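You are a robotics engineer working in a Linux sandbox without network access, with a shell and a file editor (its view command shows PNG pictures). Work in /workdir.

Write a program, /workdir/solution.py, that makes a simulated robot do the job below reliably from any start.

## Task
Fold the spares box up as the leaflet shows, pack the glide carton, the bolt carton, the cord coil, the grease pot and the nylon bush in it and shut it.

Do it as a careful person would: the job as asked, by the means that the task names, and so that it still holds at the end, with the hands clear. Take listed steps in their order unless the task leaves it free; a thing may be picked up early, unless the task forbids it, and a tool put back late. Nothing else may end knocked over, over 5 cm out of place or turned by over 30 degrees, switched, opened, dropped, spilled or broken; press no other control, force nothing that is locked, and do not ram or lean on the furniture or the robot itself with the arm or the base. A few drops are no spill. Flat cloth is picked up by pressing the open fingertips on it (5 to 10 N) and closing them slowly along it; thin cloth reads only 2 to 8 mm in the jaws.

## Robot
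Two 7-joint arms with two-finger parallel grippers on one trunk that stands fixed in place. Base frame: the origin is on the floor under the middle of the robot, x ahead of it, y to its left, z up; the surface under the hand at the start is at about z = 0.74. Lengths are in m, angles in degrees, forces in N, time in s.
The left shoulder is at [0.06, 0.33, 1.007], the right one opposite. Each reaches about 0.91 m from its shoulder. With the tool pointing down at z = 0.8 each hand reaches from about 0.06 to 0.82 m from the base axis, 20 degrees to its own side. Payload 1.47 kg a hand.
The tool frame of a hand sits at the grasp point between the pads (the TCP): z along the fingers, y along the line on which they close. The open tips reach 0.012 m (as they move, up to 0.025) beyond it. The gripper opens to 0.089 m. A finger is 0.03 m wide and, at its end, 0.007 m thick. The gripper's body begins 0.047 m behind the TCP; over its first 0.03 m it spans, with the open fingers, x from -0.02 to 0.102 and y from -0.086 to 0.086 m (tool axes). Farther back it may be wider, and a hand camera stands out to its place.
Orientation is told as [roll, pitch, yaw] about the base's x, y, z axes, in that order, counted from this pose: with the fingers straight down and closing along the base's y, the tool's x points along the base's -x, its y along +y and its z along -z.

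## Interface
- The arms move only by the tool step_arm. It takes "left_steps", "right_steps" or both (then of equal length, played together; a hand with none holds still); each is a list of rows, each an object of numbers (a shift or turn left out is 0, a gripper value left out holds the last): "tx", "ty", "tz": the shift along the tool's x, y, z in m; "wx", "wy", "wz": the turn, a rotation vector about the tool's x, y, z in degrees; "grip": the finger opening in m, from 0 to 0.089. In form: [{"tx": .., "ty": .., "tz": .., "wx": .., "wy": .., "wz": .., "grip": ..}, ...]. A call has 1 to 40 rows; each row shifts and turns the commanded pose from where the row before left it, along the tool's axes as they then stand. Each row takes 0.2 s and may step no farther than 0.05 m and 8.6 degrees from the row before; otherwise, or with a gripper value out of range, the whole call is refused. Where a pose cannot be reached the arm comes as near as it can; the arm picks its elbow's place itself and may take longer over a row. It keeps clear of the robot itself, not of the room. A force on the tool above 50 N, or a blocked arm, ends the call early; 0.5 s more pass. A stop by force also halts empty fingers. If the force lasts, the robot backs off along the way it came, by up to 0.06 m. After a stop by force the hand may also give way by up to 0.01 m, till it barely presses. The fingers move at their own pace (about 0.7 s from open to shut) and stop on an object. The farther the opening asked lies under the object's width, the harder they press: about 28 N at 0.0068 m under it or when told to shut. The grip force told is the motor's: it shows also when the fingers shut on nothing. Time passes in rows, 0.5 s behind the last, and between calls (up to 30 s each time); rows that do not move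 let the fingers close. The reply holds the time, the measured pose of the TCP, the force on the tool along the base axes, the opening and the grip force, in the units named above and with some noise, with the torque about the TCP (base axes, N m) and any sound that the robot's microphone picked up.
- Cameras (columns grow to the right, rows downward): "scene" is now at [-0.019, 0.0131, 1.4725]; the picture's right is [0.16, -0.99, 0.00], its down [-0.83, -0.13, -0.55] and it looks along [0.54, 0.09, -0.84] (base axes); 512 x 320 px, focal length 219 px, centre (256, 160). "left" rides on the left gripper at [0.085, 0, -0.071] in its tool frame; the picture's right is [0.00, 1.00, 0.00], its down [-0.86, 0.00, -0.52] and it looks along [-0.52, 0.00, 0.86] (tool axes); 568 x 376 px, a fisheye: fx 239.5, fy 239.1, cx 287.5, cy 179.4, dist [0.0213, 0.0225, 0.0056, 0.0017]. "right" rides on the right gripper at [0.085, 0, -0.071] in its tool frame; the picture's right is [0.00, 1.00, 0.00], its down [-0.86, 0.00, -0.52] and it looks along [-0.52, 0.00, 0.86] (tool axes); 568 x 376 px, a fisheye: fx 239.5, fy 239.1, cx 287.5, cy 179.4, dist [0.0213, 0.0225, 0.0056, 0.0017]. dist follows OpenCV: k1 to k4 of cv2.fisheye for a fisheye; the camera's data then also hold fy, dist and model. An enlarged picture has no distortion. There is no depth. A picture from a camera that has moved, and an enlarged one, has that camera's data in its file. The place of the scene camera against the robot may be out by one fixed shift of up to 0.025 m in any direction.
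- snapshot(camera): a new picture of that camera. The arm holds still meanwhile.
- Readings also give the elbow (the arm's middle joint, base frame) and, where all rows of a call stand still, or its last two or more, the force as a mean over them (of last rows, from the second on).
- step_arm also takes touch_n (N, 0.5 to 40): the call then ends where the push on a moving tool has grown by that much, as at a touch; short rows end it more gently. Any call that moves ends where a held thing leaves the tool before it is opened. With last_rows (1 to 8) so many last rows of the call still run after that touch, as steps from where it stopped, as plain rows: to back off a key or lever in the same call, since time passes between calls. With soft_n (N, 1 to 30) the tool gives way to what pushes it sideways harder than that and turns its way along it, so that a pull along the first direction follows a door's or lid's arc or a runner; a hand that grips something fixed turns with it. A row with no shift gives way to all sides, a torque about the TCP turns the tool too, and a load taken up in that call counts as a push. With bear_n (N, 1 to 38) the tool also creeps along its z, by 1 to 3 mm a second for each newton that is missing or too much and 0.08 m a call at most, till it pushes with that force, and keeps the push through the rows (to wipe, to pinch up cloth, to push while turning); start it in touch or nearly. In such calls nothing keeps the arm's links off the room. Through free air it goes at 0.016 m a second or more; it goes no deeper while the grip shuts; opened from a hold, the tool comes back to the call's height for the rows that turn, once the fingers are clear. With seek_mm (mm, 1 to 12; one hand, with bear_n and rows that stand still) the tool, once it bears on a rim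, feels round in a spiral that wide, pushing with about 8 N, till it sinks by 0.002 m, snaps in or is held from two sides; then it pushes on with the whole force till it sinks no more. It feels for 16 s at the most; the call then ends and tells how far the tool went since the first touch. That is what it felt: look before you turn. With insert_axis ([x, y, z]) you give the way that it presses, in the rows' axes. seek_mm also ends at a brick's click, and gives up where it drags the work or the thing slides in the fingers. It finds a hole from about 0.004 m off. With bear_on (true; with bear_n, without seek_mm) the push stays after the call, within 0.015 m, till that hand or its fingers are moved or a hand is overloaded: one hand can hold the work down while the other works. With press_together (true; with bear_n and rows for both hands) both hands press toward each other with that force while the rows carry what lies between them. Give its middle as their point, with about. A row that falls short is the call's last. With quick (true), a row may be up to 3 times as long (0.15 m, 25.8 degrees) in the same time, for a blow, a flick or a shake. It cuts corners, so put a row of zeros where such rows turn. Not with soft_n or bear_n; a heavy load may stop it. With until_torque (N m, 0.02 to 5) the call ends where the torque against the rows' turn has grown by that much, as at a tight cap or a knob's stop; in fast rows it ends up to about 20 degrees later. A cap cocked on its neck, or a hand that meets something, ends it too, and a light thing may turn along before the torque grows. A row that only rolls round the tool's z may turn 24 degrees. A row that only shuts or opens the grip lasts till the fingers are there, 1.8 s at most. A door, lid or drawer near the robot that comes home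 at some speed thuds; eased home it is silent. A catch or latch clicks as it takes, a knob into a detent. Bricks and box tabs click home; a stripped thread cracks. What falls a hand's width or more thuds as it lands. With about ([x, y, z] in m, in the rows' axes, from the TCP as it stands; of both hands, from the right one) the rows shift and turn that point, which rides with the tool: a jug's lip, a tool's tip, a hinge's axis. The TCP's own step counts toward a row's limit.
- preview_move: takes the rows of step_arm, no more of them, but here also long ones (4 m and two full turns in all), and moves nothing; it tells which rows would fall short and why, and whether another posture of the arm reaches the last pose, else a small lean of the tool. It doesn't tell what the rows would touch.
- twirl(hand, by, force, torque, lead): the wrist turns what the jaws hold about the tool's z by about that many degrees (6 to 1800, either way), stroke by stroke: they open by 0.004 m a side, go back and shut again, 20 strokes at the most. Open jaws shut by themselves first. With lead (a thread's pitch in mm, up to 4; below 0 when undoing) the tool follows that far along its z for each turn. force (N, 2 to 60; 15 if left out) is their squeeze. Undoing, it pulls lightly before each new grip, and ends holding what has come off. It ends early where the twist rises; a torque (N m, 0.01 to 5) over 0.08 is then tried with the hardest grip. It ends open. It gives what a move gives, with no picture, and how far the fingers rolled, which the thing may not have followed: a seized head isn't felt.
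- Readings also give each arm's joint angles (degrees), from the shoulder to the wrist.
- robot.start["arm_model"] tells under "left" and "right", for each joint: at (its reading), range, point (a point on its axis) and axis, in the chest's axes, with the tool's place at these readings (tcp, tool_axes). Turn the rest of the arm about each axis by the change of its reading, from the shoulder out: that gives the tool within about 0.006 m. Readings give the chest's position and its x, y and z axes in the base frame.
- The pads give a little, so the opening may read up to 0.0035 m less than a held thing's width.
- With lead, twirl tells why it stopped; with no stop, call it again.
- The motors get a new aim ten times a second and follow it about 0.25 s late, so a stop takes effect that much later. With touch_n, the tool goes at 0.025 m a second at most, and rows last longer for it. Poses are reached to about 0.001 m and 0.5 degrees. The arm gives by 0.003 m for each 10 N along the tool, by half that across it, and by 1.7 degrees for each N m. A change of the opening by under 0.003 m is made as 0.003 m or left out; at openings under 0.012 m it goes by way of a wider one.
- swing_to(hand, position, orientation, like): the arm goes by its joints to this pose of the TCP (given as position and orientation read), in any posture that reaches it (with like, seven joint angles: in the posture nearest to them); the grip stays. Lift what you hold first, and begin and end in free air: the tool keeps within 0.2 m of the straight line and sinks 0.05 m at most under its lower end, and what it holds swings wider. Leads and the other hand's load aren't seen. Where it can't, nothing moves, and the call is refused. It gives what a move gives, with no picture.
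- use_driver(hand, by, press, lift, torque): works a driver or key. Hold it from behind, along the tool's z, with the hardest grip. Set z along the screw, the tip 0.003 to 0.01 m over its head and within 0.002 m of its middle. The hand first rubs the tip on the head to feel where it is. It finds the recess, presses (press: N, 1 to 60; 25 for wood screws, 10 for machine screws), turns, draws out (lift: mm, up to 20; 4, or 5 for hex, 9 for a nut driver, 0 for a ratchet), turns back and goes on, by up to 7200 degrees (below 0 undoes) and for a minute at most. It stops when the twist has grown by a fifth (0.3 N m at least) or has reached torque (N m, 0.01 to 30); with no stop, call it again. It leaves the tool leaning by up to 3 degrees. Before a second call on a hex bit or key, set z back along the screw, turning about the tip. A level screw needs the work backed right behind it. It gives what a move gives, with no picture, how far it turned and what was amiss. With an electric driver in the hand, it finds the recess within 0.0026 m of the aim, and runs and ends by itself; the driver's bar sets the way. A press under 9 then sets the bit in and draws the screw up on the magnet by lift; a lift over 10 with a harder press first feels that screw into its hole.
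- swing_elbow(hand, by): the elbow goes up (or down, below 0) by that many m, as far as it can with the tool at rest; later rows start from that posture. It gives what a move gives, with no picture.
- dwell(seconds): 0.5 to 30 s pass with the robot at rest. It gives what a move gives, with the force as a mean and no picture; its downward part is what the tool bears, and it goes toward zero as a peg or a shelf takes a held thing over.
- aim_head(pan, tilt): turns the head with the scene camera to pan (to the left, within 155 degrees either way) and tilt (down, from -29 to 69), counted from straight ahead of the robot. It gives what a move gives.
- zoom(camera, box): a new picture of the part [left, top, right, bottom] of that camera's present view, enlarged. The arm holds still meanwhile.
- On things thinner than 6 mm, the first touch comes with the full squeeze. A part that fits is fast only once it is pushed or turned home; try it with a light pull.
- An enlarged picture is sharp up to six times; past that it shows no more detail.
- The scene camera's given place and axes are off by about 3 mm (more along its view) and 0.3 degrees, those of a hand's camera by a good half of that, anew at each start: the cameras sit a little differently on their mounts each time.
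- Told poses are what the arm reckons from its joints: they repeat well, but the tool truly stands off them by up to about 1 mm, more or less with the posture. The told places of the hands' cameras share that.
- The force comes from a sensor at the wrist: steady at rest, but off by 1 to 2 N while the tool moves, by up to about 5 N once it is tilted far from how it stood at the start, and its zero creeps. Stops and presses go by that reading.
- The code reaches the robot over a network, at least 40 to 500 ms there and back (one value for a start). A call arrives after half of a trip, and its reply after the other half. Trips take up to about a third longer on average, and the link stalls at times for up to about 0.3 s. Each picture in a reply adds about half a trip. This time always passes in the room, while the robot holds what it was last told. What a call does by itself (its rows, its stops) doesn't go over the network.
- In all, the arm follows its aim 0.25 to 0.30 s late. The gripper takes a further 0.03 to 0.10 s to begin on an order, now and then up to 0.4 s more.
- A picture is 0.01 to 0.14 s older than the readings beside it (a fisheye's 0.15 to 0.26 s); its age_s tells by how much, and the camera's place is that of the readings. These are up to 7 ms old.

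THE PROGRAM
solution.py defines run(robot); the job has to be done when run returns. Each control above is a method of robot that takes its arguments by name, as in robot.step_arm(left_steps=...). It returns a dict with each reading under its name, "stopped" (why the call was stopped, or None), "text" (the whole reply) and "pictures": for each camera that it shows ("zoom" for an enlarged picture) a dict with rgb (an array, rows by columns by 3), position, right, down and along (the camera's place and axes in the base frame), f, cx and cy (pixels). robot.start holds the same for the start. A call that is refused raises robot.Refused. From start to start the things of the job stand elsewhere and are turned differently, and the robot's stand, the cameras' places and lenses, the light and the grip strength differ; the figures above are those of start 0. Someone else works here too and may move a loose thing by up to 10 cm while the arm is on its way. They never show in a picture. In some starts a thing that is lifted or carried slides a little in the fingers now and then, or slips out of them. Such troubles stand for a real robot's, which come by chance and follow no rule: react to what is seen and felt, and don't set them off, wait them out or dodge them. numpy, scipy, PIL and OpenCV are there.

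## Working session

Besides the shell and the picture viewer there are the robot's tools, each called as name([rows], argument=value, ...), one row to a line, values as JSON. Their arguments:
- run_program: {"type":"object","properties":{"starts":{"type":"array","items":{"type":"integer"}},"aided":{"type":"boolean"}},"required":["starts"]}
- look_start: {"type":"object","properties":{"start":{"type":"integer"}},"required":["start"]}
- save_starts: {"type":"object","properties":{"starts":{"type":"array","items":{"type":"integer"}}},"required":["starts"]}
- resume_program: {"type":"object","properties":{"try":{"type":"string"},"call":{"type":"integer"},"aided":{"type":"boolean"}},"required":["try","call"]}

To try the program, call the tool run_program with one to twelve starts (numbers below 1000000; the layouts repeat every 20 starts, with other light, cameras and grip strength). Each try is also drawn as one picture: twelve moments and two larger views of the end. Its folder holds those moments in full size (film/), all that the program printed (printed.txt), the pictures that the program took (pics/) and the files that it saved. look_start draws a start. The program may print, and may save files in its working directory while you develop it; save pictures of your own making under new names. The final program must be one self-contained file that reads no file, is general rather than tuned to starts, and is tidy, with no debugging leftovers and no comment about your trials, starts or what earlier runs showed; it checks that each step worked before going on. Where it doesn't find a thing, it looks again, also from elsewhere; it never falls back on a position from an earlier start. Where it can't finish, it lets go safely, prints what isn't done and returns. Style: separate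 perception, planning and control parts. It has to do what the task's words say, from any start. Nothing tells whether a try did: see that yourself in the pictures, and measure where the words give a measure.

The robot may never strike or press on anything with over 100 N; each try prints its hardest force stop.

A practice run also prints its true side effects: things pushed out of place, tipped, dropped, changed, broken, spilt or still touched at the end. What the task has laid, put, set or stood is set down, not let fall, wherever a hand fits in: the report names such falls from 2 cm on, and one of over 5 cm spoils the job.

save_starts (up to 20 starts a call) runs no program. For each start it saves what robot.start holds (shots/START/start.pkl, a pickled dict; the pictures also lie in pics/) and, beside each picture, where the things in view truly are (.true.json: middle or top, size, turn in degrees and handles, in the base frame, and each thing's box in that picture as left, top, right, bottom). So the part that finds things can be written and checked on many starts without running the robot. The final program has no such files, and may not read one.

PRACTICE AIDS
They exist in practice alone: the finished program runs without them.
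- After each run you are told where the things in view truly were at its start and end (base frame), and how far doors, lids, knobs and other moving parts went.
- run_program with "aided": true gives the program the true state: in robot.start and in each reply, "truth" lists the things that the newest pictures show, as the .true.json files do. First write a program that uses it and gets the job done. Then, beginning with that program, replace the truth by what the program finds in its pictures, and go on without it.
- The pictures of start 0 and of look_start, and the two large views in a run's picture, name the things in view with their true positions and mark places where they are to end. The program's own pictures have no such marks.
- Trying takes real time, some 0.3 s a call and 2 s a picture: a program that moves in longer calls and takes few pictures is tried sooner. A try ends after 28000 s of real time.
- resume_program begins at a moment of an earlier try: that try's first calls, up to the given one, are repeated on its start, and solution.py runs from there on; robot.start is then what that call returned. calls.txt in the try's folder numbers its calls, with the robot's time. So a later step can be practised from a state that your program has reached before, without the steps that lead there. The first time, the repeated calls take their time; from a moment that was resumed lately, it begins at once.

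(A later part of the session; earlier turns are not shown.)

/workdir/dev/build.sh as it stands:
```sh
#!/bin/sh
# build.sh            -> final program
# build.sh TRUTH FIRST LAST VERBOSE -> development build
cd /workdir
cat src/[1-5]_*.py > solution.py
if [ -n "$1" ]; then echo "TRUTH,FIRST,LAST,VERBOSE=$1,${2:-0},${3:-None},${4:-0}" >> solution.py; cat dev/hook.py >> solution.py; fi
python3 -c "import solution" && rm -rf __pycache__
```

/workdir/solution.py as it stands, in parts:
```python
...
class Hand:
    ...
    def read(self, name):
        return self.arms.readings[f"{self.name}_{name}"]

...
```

View /workdir/dev/m.png

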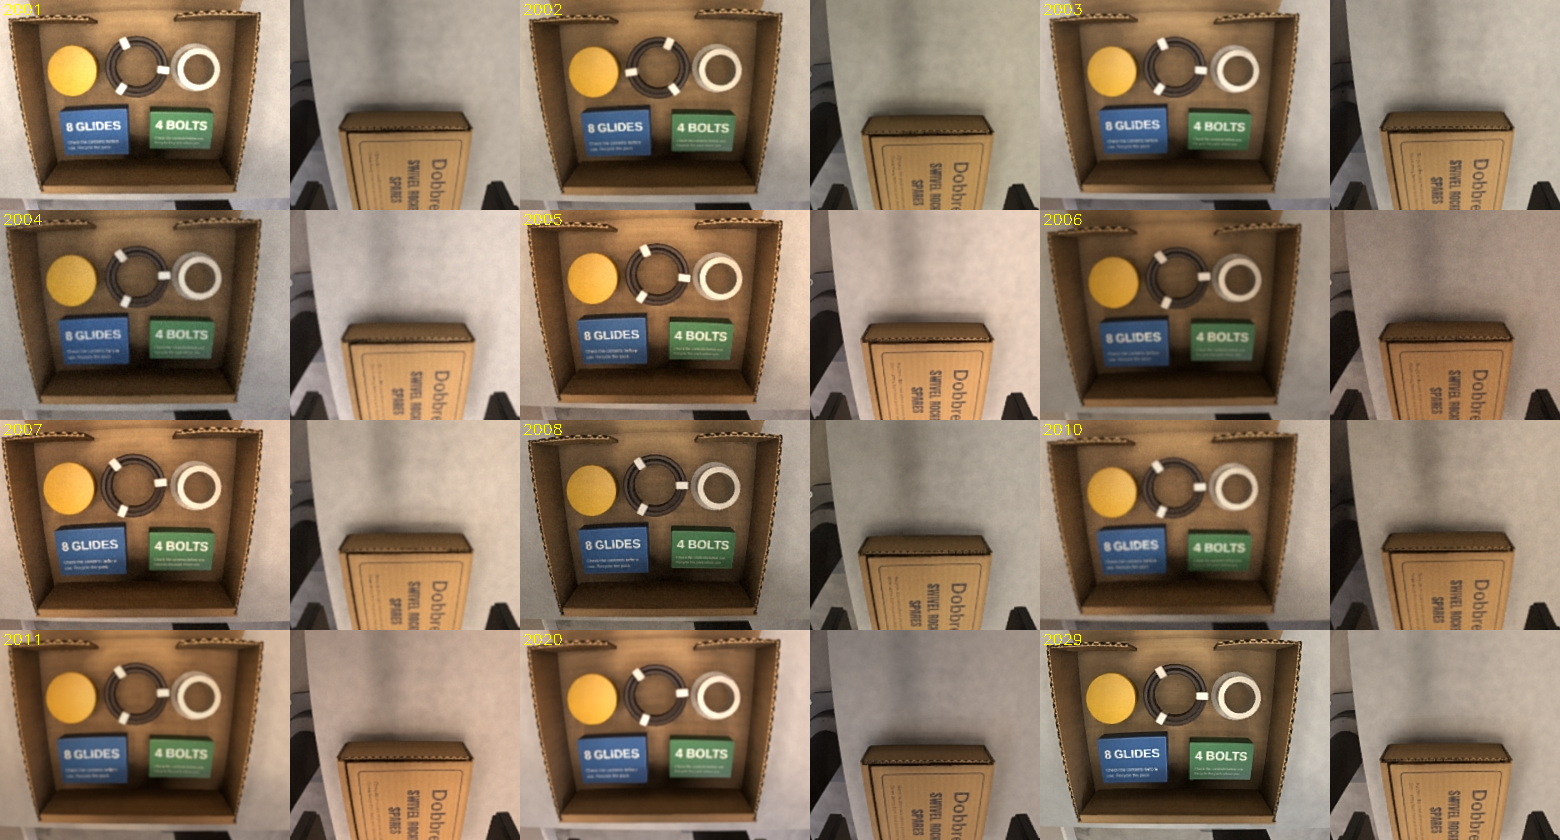

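```bash
cd /workdir && for s in 2010 2008; do awk '$4!="step_arm"{printf "%s:%s(%s) ",$1,substr($4,1,2),$2}' runs/077_start$s/calls.txt | cut -c1-1100; echo; done; python3 - <<'E'
from PIL import Image, ImageDraw
import glob
fs=sorted(glob.glob('/workdir/runs/077_start2011/pics/*_right.png'))[-22:-6]
m=Image.new('RGB',(4*380,4*252))
for i,f in enumerate(fs):
    im=Image.open(f).convert('RGB').resize((380,252)); ImageDraw.Draw(im).text((4,4),f.split('/')[-1],fill='yellow'); m.paste(im,((i%4)*380,(i//4)*252))
m.save('/workdir/dev/m.png')
E
```

```text
2:sw(7.7) 4:ai(14.8) 5:sn(15.2) 7:sn(20.1) 9:sn(24.2) 11:sn(28.3) 14:sn(32.3) 17:sn(38.5) 19:sn(42.0) 33:sn(68.6) 47:dw(131.6) 52:sn(144.4) 60:sn(165.8) 70:sn(186.4) 84:dw(249.4) 89:sn(261.8) 98:sn(281.8) 103:dw(300.6) 109:dw(322.9) 114:sn(335.9) 127:sn(362.5) 134:dw(386.5) 140:dw(408.8) 146:sn(424.1) 153:sn(444.2) 183:sw(525.1) 184:sn(525.4) 189:sn(542.9) 195:dw(569.8) 201:sn(588.9) 203:sn(592.3) 207:sn(603.1) 220:sn(628.7) 233:dw(664.3) 238:sn(675.1) 251:sn(702.8) 265:dw(746.8) 270:sn(761.1) 283:sn(790.7) 296:dw(833.6) 301:sn(846.6) 303:sn(851.8) 308:sn(868.9) 311:sn(877.5) 313:sn(881.5) 315:sn(886.3) 317:sn(889.9) 322:sn(898.5) 329:sn(914.8) 331:sn(919.0) 333:sn(924.0) 335:sn(927.4) 340:sn(937.1) 347:sn(953.1) 349:sn(957.4) 351:sn(962.2) 353:sn(965.6) 358:sn(974.4) 365:sn(990.7) 367:sn(995.1) 369:sn(998.4) 371:sn(1001.8) 376:sn(1011.2) 383:sn(1025.0) 385:sn(1029.4) 387:sn(1032.6) 389:sn(1036.3) 394:sn(1045.2) 401:sn(1058.9) 410:sn(1080.4) 423:sw(1133.9) 425:sn(1138.4) 

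3:ai(12.5) 4:sn(12.6) 6:sn(17.1) 8:sn(20.7) 10:sn(24.3) 13:sn(27.8) 16:sn(33.3) 18:sn(36.3) 32:sn(60.3) 45:dw(119.2) 50:sn(131.2) 57:sw(147.8) 59:sn(152.1) 70:sn(171.9) 83:dw(231.2) 88:sn(242.4) 97:sn(260.5) 102:dw(278.4) 108:dw(300.0) 113:sn(311.9) 125:sn(334.7) 130:dw(352.6) 136:dw(373.9) 141:sn(385.9) 148:sn(404.9) 181:sw(486.1) 182:sn(486.2) 187:sn(502.9) 193:dw(528.5) 199:sn(546.2) 201:sn(549.1) 205:sn(559.3) 218:sn(582.4) 231:dw(615.2) 236:sn(625.1) 249:sn(649.2) 265:dw(693.9) 270:sn(707.8) 283:sn(733.3) 298:dw(777.3) 303:sn(787.5) 305:sn(792.2) 310:sn(808.1) 313:sn(815.9) 315:sn(819.7) 317:sn(824.0) 319:sn(826.9) 324:sn(834.4) 331:sn(849.0) 333:sn(852.6) 335:sn(856.8) 337:sn(859.9) 342:sn(868.2) 349:sn(883.1) 351:sn(886.7) 353:sn(891.0) 355:sn(894.1) 360:sn(902.4) 367:sn(917.4) 369:sw(922.9) 370:sn(923.0) 372:sn(925.8) 374:sn(928.9) 379:sn(936.8) 386:sn(949.2) 388:sn(952.8) 390:sn(955.5) 392:sn(958.5) 397:sn(967.0) 404:sn(979.3) 414:sn(1000.9) 427:sw(1051.6) 429:sn(1055.7) 
```

View /workdir/dev/m.png

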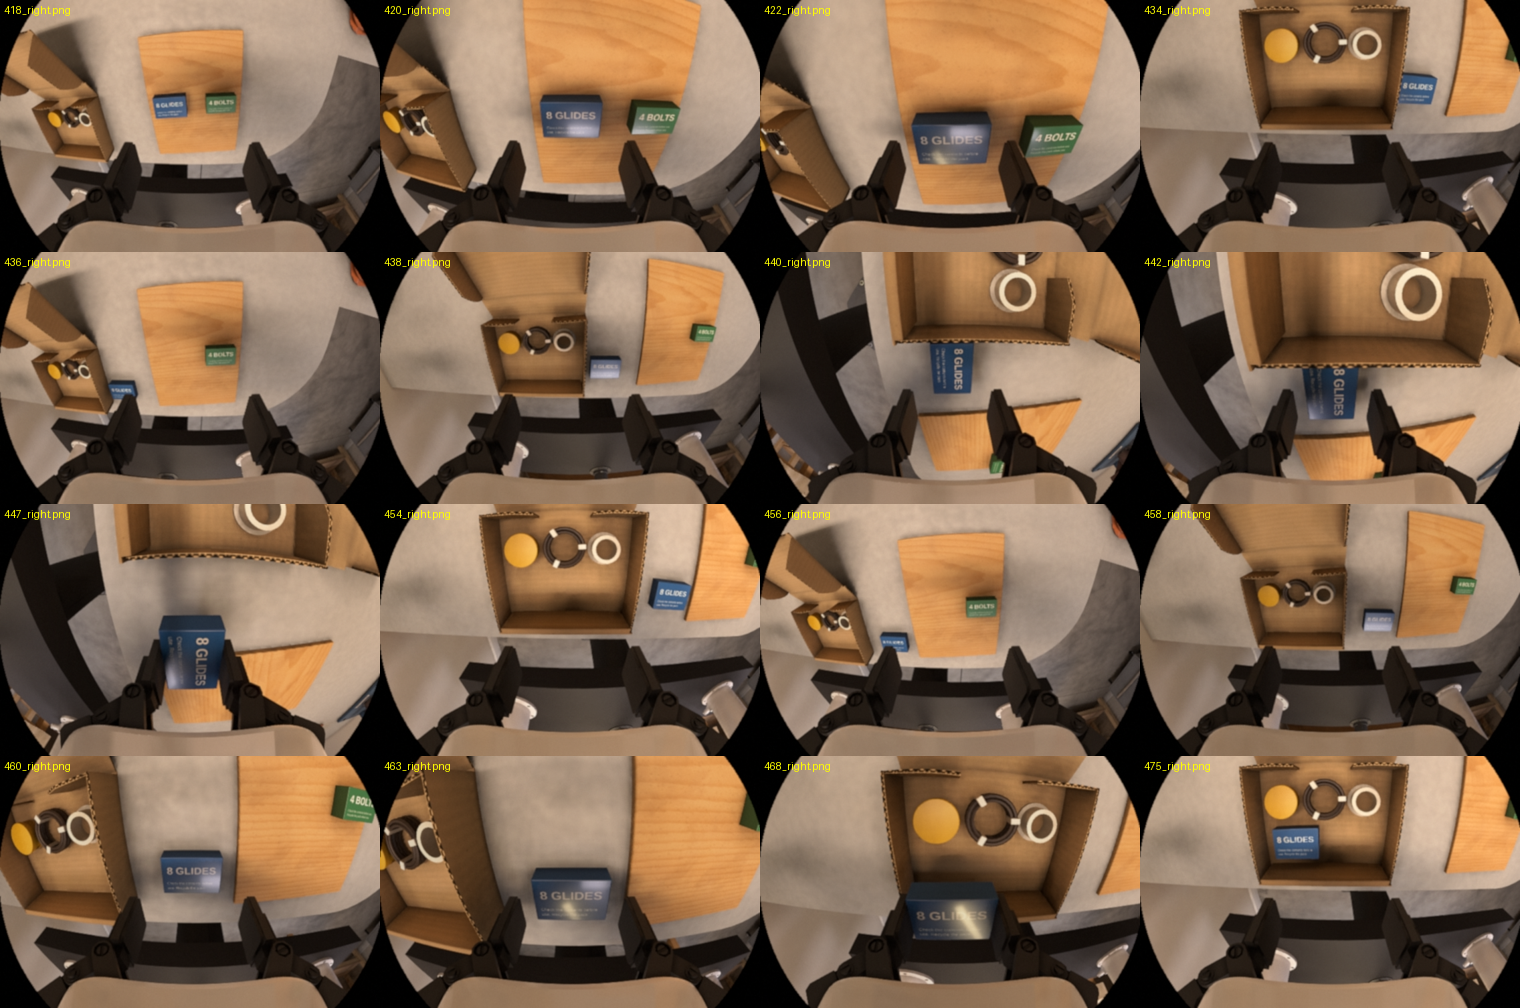

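```bash
cd /workdir && sed -n 114,147p runs/077_start2010/calls.txt | tr '\n' ';'; echo; sed -n 113,142p runs/077_start2008/calls.txt | tr '\n' ';'; echo; sed -n 401,427p runs/077_start2010/calls.txt | tr '\n' ';'; echo; sed -n 404,430p runs/077_start2008/calls.txt | tr '\n' ';'; sh dev/build.sh 0 4 5 2
```

```text
114 335.9 s snapshot;115 341.6 s step_arm;116 344.4 s step_arm;117 348.5 s step_arm;118 350.8 s step_arm;119 352.2 s step_arm;120 353.7 s step_arm;121 355.1 s step_arm;122 356.5 s step_arm;123 357.9 s step_arm;124 359.3 s step_arm;125 360.8 s step_arm;126 362.2 s step_arm;127 362.5 s snapshot;128 364.9 s step_arm;129 368.2 s step_arm;130 373.9 s step_arm;131 377.7 s step_arm;132 379.7 s step_arm;133 380.7 s step_arm;134 386.5 s dwell;135 389.7 s step_arm;136 392.2 s step_arm;137 394.6 s step_arm;138 399.6 s step_arm;139 403.0 s step_arm;140 408.8 s dwell;141 412.1 s step_arm;142 414.3 s step_arm;143 417.5 s step_arm;144 420.1 s step_arm;145 423.8 s step_arm;146 424.1 s snapshot;147 429.3 s step_arm;
113 311.9 s snapshot;114 317.3 s step_arm;115 320.0 s step_arm;116 324.0 s step_arm;117 325.9 s step_arm;118 327.2 s step_arm;119 328.4 s step_arm;120 329.7 s step_arm;121 330.9 s step_arm;122 332.1 s step_arm;123 333.4 s step_arm;124 334.6 s step_arm;125 334.7 s snapshot;126 336.9 s step_arm;127 339.1 s step_arm;128 344.0 s step_arm;129 347.0 s step_arm;130 352.6 s dwell;131 355.6 s step_arm;132 357.8 s step_arm;133 360.1 s step_arm;134 365.1 s step_arm;135 368.3 s step_arm;136 373.9 s dwell;137 376.9 s step_arm;138 378.9 s step_arm;139 382.0 s step_arm;140 385.8 s step_arm;141 385.9 s snapshot;142 390.9 s step_arm;
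401 1058.9 s snapshot;402 1063.0 s step_arm;403 1069.4 s step_arm;404 1071.8 s step_arm;405 1074.5 s step_arm;406 1075.9 s step_arm;407 1077.3 s step_arm;408 1078.7 s step_arm;409 1080.1 s step_arm;410 1080.4 s snapshot;411 1098.9 s step_arm;412 1101.9 s step_arm;413 1103.7 s step_arm;414 1106.3 s step_arm;415 1107.7 s step_arm;416 1111.7 s step_arm;417 1115.2 s step_arm;418 1117.2 s step_arm;419 1119.8 s step_arm;420 1122.7 s step_arm;421 1124.1 s step_arm;422 1130.3 s step_arm;423 1133.9 s swing_to;424 1138.1 s step_arm;425 1138.4 s snapshot;426 1145.9 s step_arm;
404 979.3 s snapshot;405 982.9 s step_arm;406 989.9 s step_arm;407 992.2 s step_arm;408 994.6 s step_arm;409 995.8 s step_arm;410 997.0 s step_arm;411 998.3 s step_arm;412 999.5 s step_arm;413 1000.8 s step_arm;414 1000.9 s snapshot;415 1019.1 s step_arm;416 1021.9 s step_arm;417 1023.5 s step_arm;418 1025.7 s step_arm;419 1027.0 s step_arm;420 1030.8 s step_arm;421 1034.0 s step_arm;422 1035.9 s step_arm;423 1038.3 s step_arm;424 1041.0 s step_arm;425 1042.3 s step_arm;426 1048.3 s step_arm;427 1051.6 s swing_to;428 1055.6 s step_arm;429 1055.7 s snapshot;430 1063.5 s step_arm;
```

resume_program(try="077_start2010", call=114, aided=true)

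```text
start 2010: the program ran to its end; ended at 422 s after 32 calls; force stops 0; side effects: none; picture: runs/078_start2010/film.png
truly, at the start (base frame, m): spares box middle [0.514, 0.196, 0.741], turned -92.0 degrees; glide carton middle [0.501, -0.052, 0.759], turned -87.0 degrees; spares box inside top [0.516, 0.196, 0.743], turned -92.0 degrees; bolt carton middle [0.506, -0.145, 0.759], turned -87.0 degrees; cord coil middle [0.589, -0.092, 0.758], turned -87.0 degrees; grease pot middle [0.416, -0.057, 0.759], turned -87.0 degrees; nylon bush middle [0.421, -0.147, 0.759], turned -87.0 degrees; spares box front wall middle [0.416, 0.199, 0.741], turned to -0.0 degrees (shut 90.0, open 0.0); spares box left side middle [0.517, 0.307, 0.741], turned to 0.0 degrees (shut 90.0, open 0.0); spares box left front ear middle [0.418, 0.31, 0.741], turned to -0.0 degrees (shut 90.0, open 0.0); spares box wall top middle [0.389, 0.2, 0.741], turned to -0.0 degrees (shut 90.0, open 0.0); spares box inner wall middle [0.362, 0.201, 0.741], turned to 0.0 degrees (shut 90.0, open 0.0); spares box back wall middle [0.613, 0.193, 0.741], turned to -0.0 degrees (shut 90.0, open 0.0); spares box left back ear middle [0.615, 0.304, 0.741], turned to 0.0 degrees (shut 90.0, open 0.0); spares box right side middle [0.511, 0.086, 0.741], turned to 0.0 degrees (shut 90.0, open 0.0); spares box right front ear middle [0.411, 0.089, 0.741], turned to -0.0 degrees (shut 90.0, open 0.0)
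truly, at the end (base frame, m): spares box middle [0.457, 0.18, 0.741], turned -90.0 degrees; glide carton middle [0.501, -0.052, 0.759], turned -87.0 degrees; spares box inside top [0.459, 0.18, 0.743], turned -90.0 degrees; bolt carton middle [0.506, -0.145, 0.759], turned -87.0 degrees; cord coil middle [0.589, -0.092, 0.758], turned -87.0 degrees; grease pot middle [0.416, -0.057, 0.759], turned -87.0 degrees; nylon bush middle [0.421, -0.147, 0.759], turned -87.0 degrees; spares board middle [0.504, -0.097, 0.744], turned -87.0 degrees; spares box left side middle [0.457, 0.271, 0.765], turned to 79.4 degrees (shut 90.0, open 0.0); spares box right side middle [0.457, 0.088, 0.765], turned to 76.5 degrees (shut 90.0, open 0.0); spares box right back ear middle [0.524, 0.114, 0.771], turned to 97.0 degrees (shut 90.0, open 0.0); spares box left back ear middle [0.524, 0.244, 0.77], turned to 97.3 degrees (shut 90.0, open 0.0); spares box right front ear middle [0.388, 0.116, 0.772], turned to 94.4 degrees (shut 90.0, open 0.0); spares box left front ear middle [0.388, 0.242, 0.77], turned to 93.5 degrees (shut 90.0, open 0.0); yellow duster middle [0.628, 0.628, 0.765], its own corners [[0.732, 0.667, 0.745], [0.68, 0.583, 0.769], [0.573, 0.566, 0.779], [0.573, 0.695, 0.801]], 21% lying open; spares box left lid wing middle [0.651, 0.28, 0.742], turned to 0.0 degrees (shut 90.0, open 0.0)
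truly, parts that move: spares box front wall turns from 90 (shut) to 0 (open) degrees: -0 at the start, -0 to 0.2 on the way, 0 at the end; spares box left side turns from 90 (shut) to 0 (open) degrees: 0 at the start, 0 to 132.9 on the way, 79.4 at the end; spares box left front ear turns from 90 (shut) to 0 (open) degrees: -0 at the start, -0 to 158.8 on the way, 93.5 at the end; spares box wall top turns from 90 (shut) to 0 (open) degrees: -0 at the start, -0 to -0 on the way, -0 at the end; spares box inner wall turns from 90 (shut) to 0 (open) degrees: 0 at the start, 0 to 0 on the way, -0 at the end; spares box back wall turns from 90 (shut) to 0 (open) degrees: -0 at the start, -0.2 to 0.1 on the way, 0 at the end; spares box left back ear turns from 90 (shut) to 0 (open) degrees: 0 at the start, 0 to 165.5 on the way, 97.3 at the end; spares box right side turns from 90 (shut) to 0 (open) degrees: 0 at the start, 0 to 128.5 on the way, 76.5 at the end
[fold in the left ears] The box is folded, packed and shut.
[fold in the left ears] robot time 421.8 calls 32 pics 4 real 126
```

```bash
cd /workdir && cut -c1-150 runs/078_start2010/log.txt; sed -n 146,184p runs/077_start2010/calls.txt | tr '\n' ';'; echo;  sed -n 141,182p runs/077_start2008/calls.txt | tr '\n' ';'
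```

```text
* fold in the left ears
    mv 5 R[ -0.5 -16.   12.2] F[ 0.3 -0.1  0. ] w0.0/20N
    mv 7 R[ -0.2 -16.2   3.8] F[-1.7 -2.   5.9] w0.0/21N
    mv 8 R[  0.2 -15.6   3.4] F[-2.2 -3.   9.7] w0.0/21N
    mv 9 R[  0.3 -15.6   3.1] F[-2.9 -3.4 14. ] w0.0/21N
    mv 10 R[  0.4 -15.5   3. ] F[-4.3 -5.3 17.4] w0.0/21N
    mv 11 R[  0.4 -15.4   3.1] F[-3.4 -3.8 17.8] w0.0/21N
    mv 12 R[  0.5 -15.4   3.1] F[-2.1 -2.  18. ] w0.0/20N
    mv 13 R[  0.5 -15.3   3.1] F[-2.  -1.9 18.1] w0.0/21N
    mv 14 R[  0.6 -15.4   3. ] F[-1.1 -1.7 18.9] w0.0/21N
    mv 17 L[-116.   128.7   22.1] F[-0.1  0.9 -0.4] w59.9/0N
    mv 18 L[-69.6  87.7  22.2] F[-1.1 -0.1  0.4] w59.9/0N
    mv 19 L[-55.8  81.5  21.6] F[-2.2  1.5 -0.1] w14.4/2N
    mv 21 L[-69.9  69.9 100.7] F[-0.1 -0.   0.3] w38.3/0N
    mv 23 L[116.5 128.5  22.1] F[-0.2  1.2 -0.3] w59.9/0N
    mv 24 L[70.6 87.5 21.6] F[ 0.8 -0.1  0.5] w60.5/0N
    mv 25 L[54.7 82.8 21.7] F[0.4 2.6 0. ] w11.2/1N
    mv 27 L[ 70.3  70.1 100.5] F[-0.3  0.2 -0.1] w38.3/0N
    mv 28 R[ -3.6 -19.7  18.5] F[-0.1 -0.   0.1] w0.0/21N
  [31 416s] (457.2,179.0,-0.0) LS79 RS77 LFE99 RFE94 LBE96 RBE97 ag0.83
     truth (457.0,179.7,0.1) LS79 RS76 LFE94 RFE94 LBE97 RBE97
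The box is folded, packed and shut.
robot time 421.8 calls 32 pics 4 real 126
146 424.1 s snapshot;147 429.3 s step_arm;148 431.9 s step_arm;149 436.3 s step_arm;150 437.9 s step_arm;151 439.9 s step_arm;152 444.0 s step_arm;153 444.2 s snapshot;154 447.5 s step_arm;155 449.5 s step_arm;156 451.8 s step_arm;157 453.2 s step_arm;158 455.6 s step_arm;159 464.4 s step_arm;160 465.6 s step_arm;161 468.0 s step_arm;162 474.4 s step_arm;163 478.9 s step_arm;164 484.5 s step_arm;165 486.7 s step_arm;166 489.5 s step_arm;167 492.1 s step_arm;168 493.7 s step_arm;169 495.1 s step_arm;170 498.7 s step_arm;171 500.1 s step_arm;172 501.5 s step_arm;173 502.9 s step_arm;174 504.3 s step_arm;175 505.7 s step_arm;176 507.3 s step_arm;177 510.5 s step_arm;178 511.6 s step_arm;179 514.4 s step_arm;180 516.2 s step_arm;181 519.2 s step_arm;182 522.9 s step_arm;183 525.1 s swing_to;184 525.4 s snapshot;
141 385.9 s snapshot;142 390.9 s step_arm;143 393.3 s step_arm;144 397.5 s step_arm;145 398.9 s step_arm;146 401.0 s step_arm;147 404.8 s step_arm;148 404.9 s snapshot;149 407.8 s step_arm;150 409.5 s step_arm;151 411.5 s step_arm;152 413.7 s step_arm;153 422.4 s step_arm;154 423.4 s step_arm;155 425.6 s step_arm;156 431.9 s step_arm;157 436.1 s step_arm;158 441.5 s step_arm;159 443.0 s step_arm;160 445.6 s step_arm;161 448.0 s step_arm;162 451.2 s step_arm;163 453.6 s step_arm;164 455.1 s step_arm;165 456.1 s step_arm;166 459.6 s step_arm;167 460.8 s step_arm;168 462.0 s step_arm;169 463.2 s step_arm;170 464.5 s step_arm;171 465.7 s step_arm;172 467.0 s step_arm;173 468.3 s step_arm;174 469.8 s step_arm;175 472.8 s step_arm;176 473.6 s step_arm;177 476.3 s step_arm;178 477.9 s step_arm;179 480.8 s step_arm;180 484.2 s step_arm;181 486.1 s swing_to;182 486.2 s snapshot;
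```

```bash
cd /workdir && sh dev/build.sh && cmp solution.py runs/077_start2001/solution.py && cmp solution.py dev/solution_077.py && echo IDENTICAL && python3 -c "import ast;ast.parse(open('solution.py').read())" && grep -n -i -E "truth|open\(|pickle|Dev\b|debug|trial|start [0-9]|TODO" solution.py; grep -n "print(" solution.py; sed -n 1,32p solution.py; tail -5 solution.py
```

```text
IDENTICAL
466:        def pixels_at(trial):
467:            return View(view.picture, trial[3:9]).project(place(unpack(trial), owners, points))
533:        trial = replace(box, frame=replace(box.frame, heading=heading))
534:        shape = covered(view, *projected_edges(view, trial)[:2])(pixels[half:-half, half:-half])
1410:                print(f"Stopped: {fault}.")
1411:                print("Not done: " + "; ".join(words for words, _, _ in steps[index:]) + ".")
1414:            print("The box is folded, packed and shut.")
1485:                print(f"Trying again: {fault}.")
1500:                print(f"While letting go: {fault}.")
1720:                print(f"Trying again: {fault}.")
"""Fold the spares box as the leaflet shows, pack the five spares and shut it.

The parts of this file: the model of the box and the spares, perception, planning,
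control, and the job that ties them together. Lengths are in mm, angles in degrees,
forces in N. The box's frame has its origin on the table under the middle of the box's
floor, u toward the lid, v to the left and z up.
"""
import re
from contextlib import suppress
from dataclasses import astuple, dataclass, field, replace
from functools import cached_property

import cv2
import numpy as np
from scipy import ndimage
from scipy.spatial.transform import Rotation

# ======================================================================================
# Model
# ======================================================================================

TABLE_Z = 740.0
CARD = 2.8
WALL_HEIGHT = 51.0
LEFT, RIGHT = 1, -1
FRONT, BACK = -1, 1
SIDE_NAMES = {LEFT: "left", RIGHT: "right"}
END_NAMES = {FRONT: "front", BACK: "back"}
U, V, Z = np.eye(3)


class Fault(Exception):
        self.expect(dict.fromkeys(PANELS.keys() - {"floor"}, 90.0))


def run(robot):
    Job(robot).do()
```

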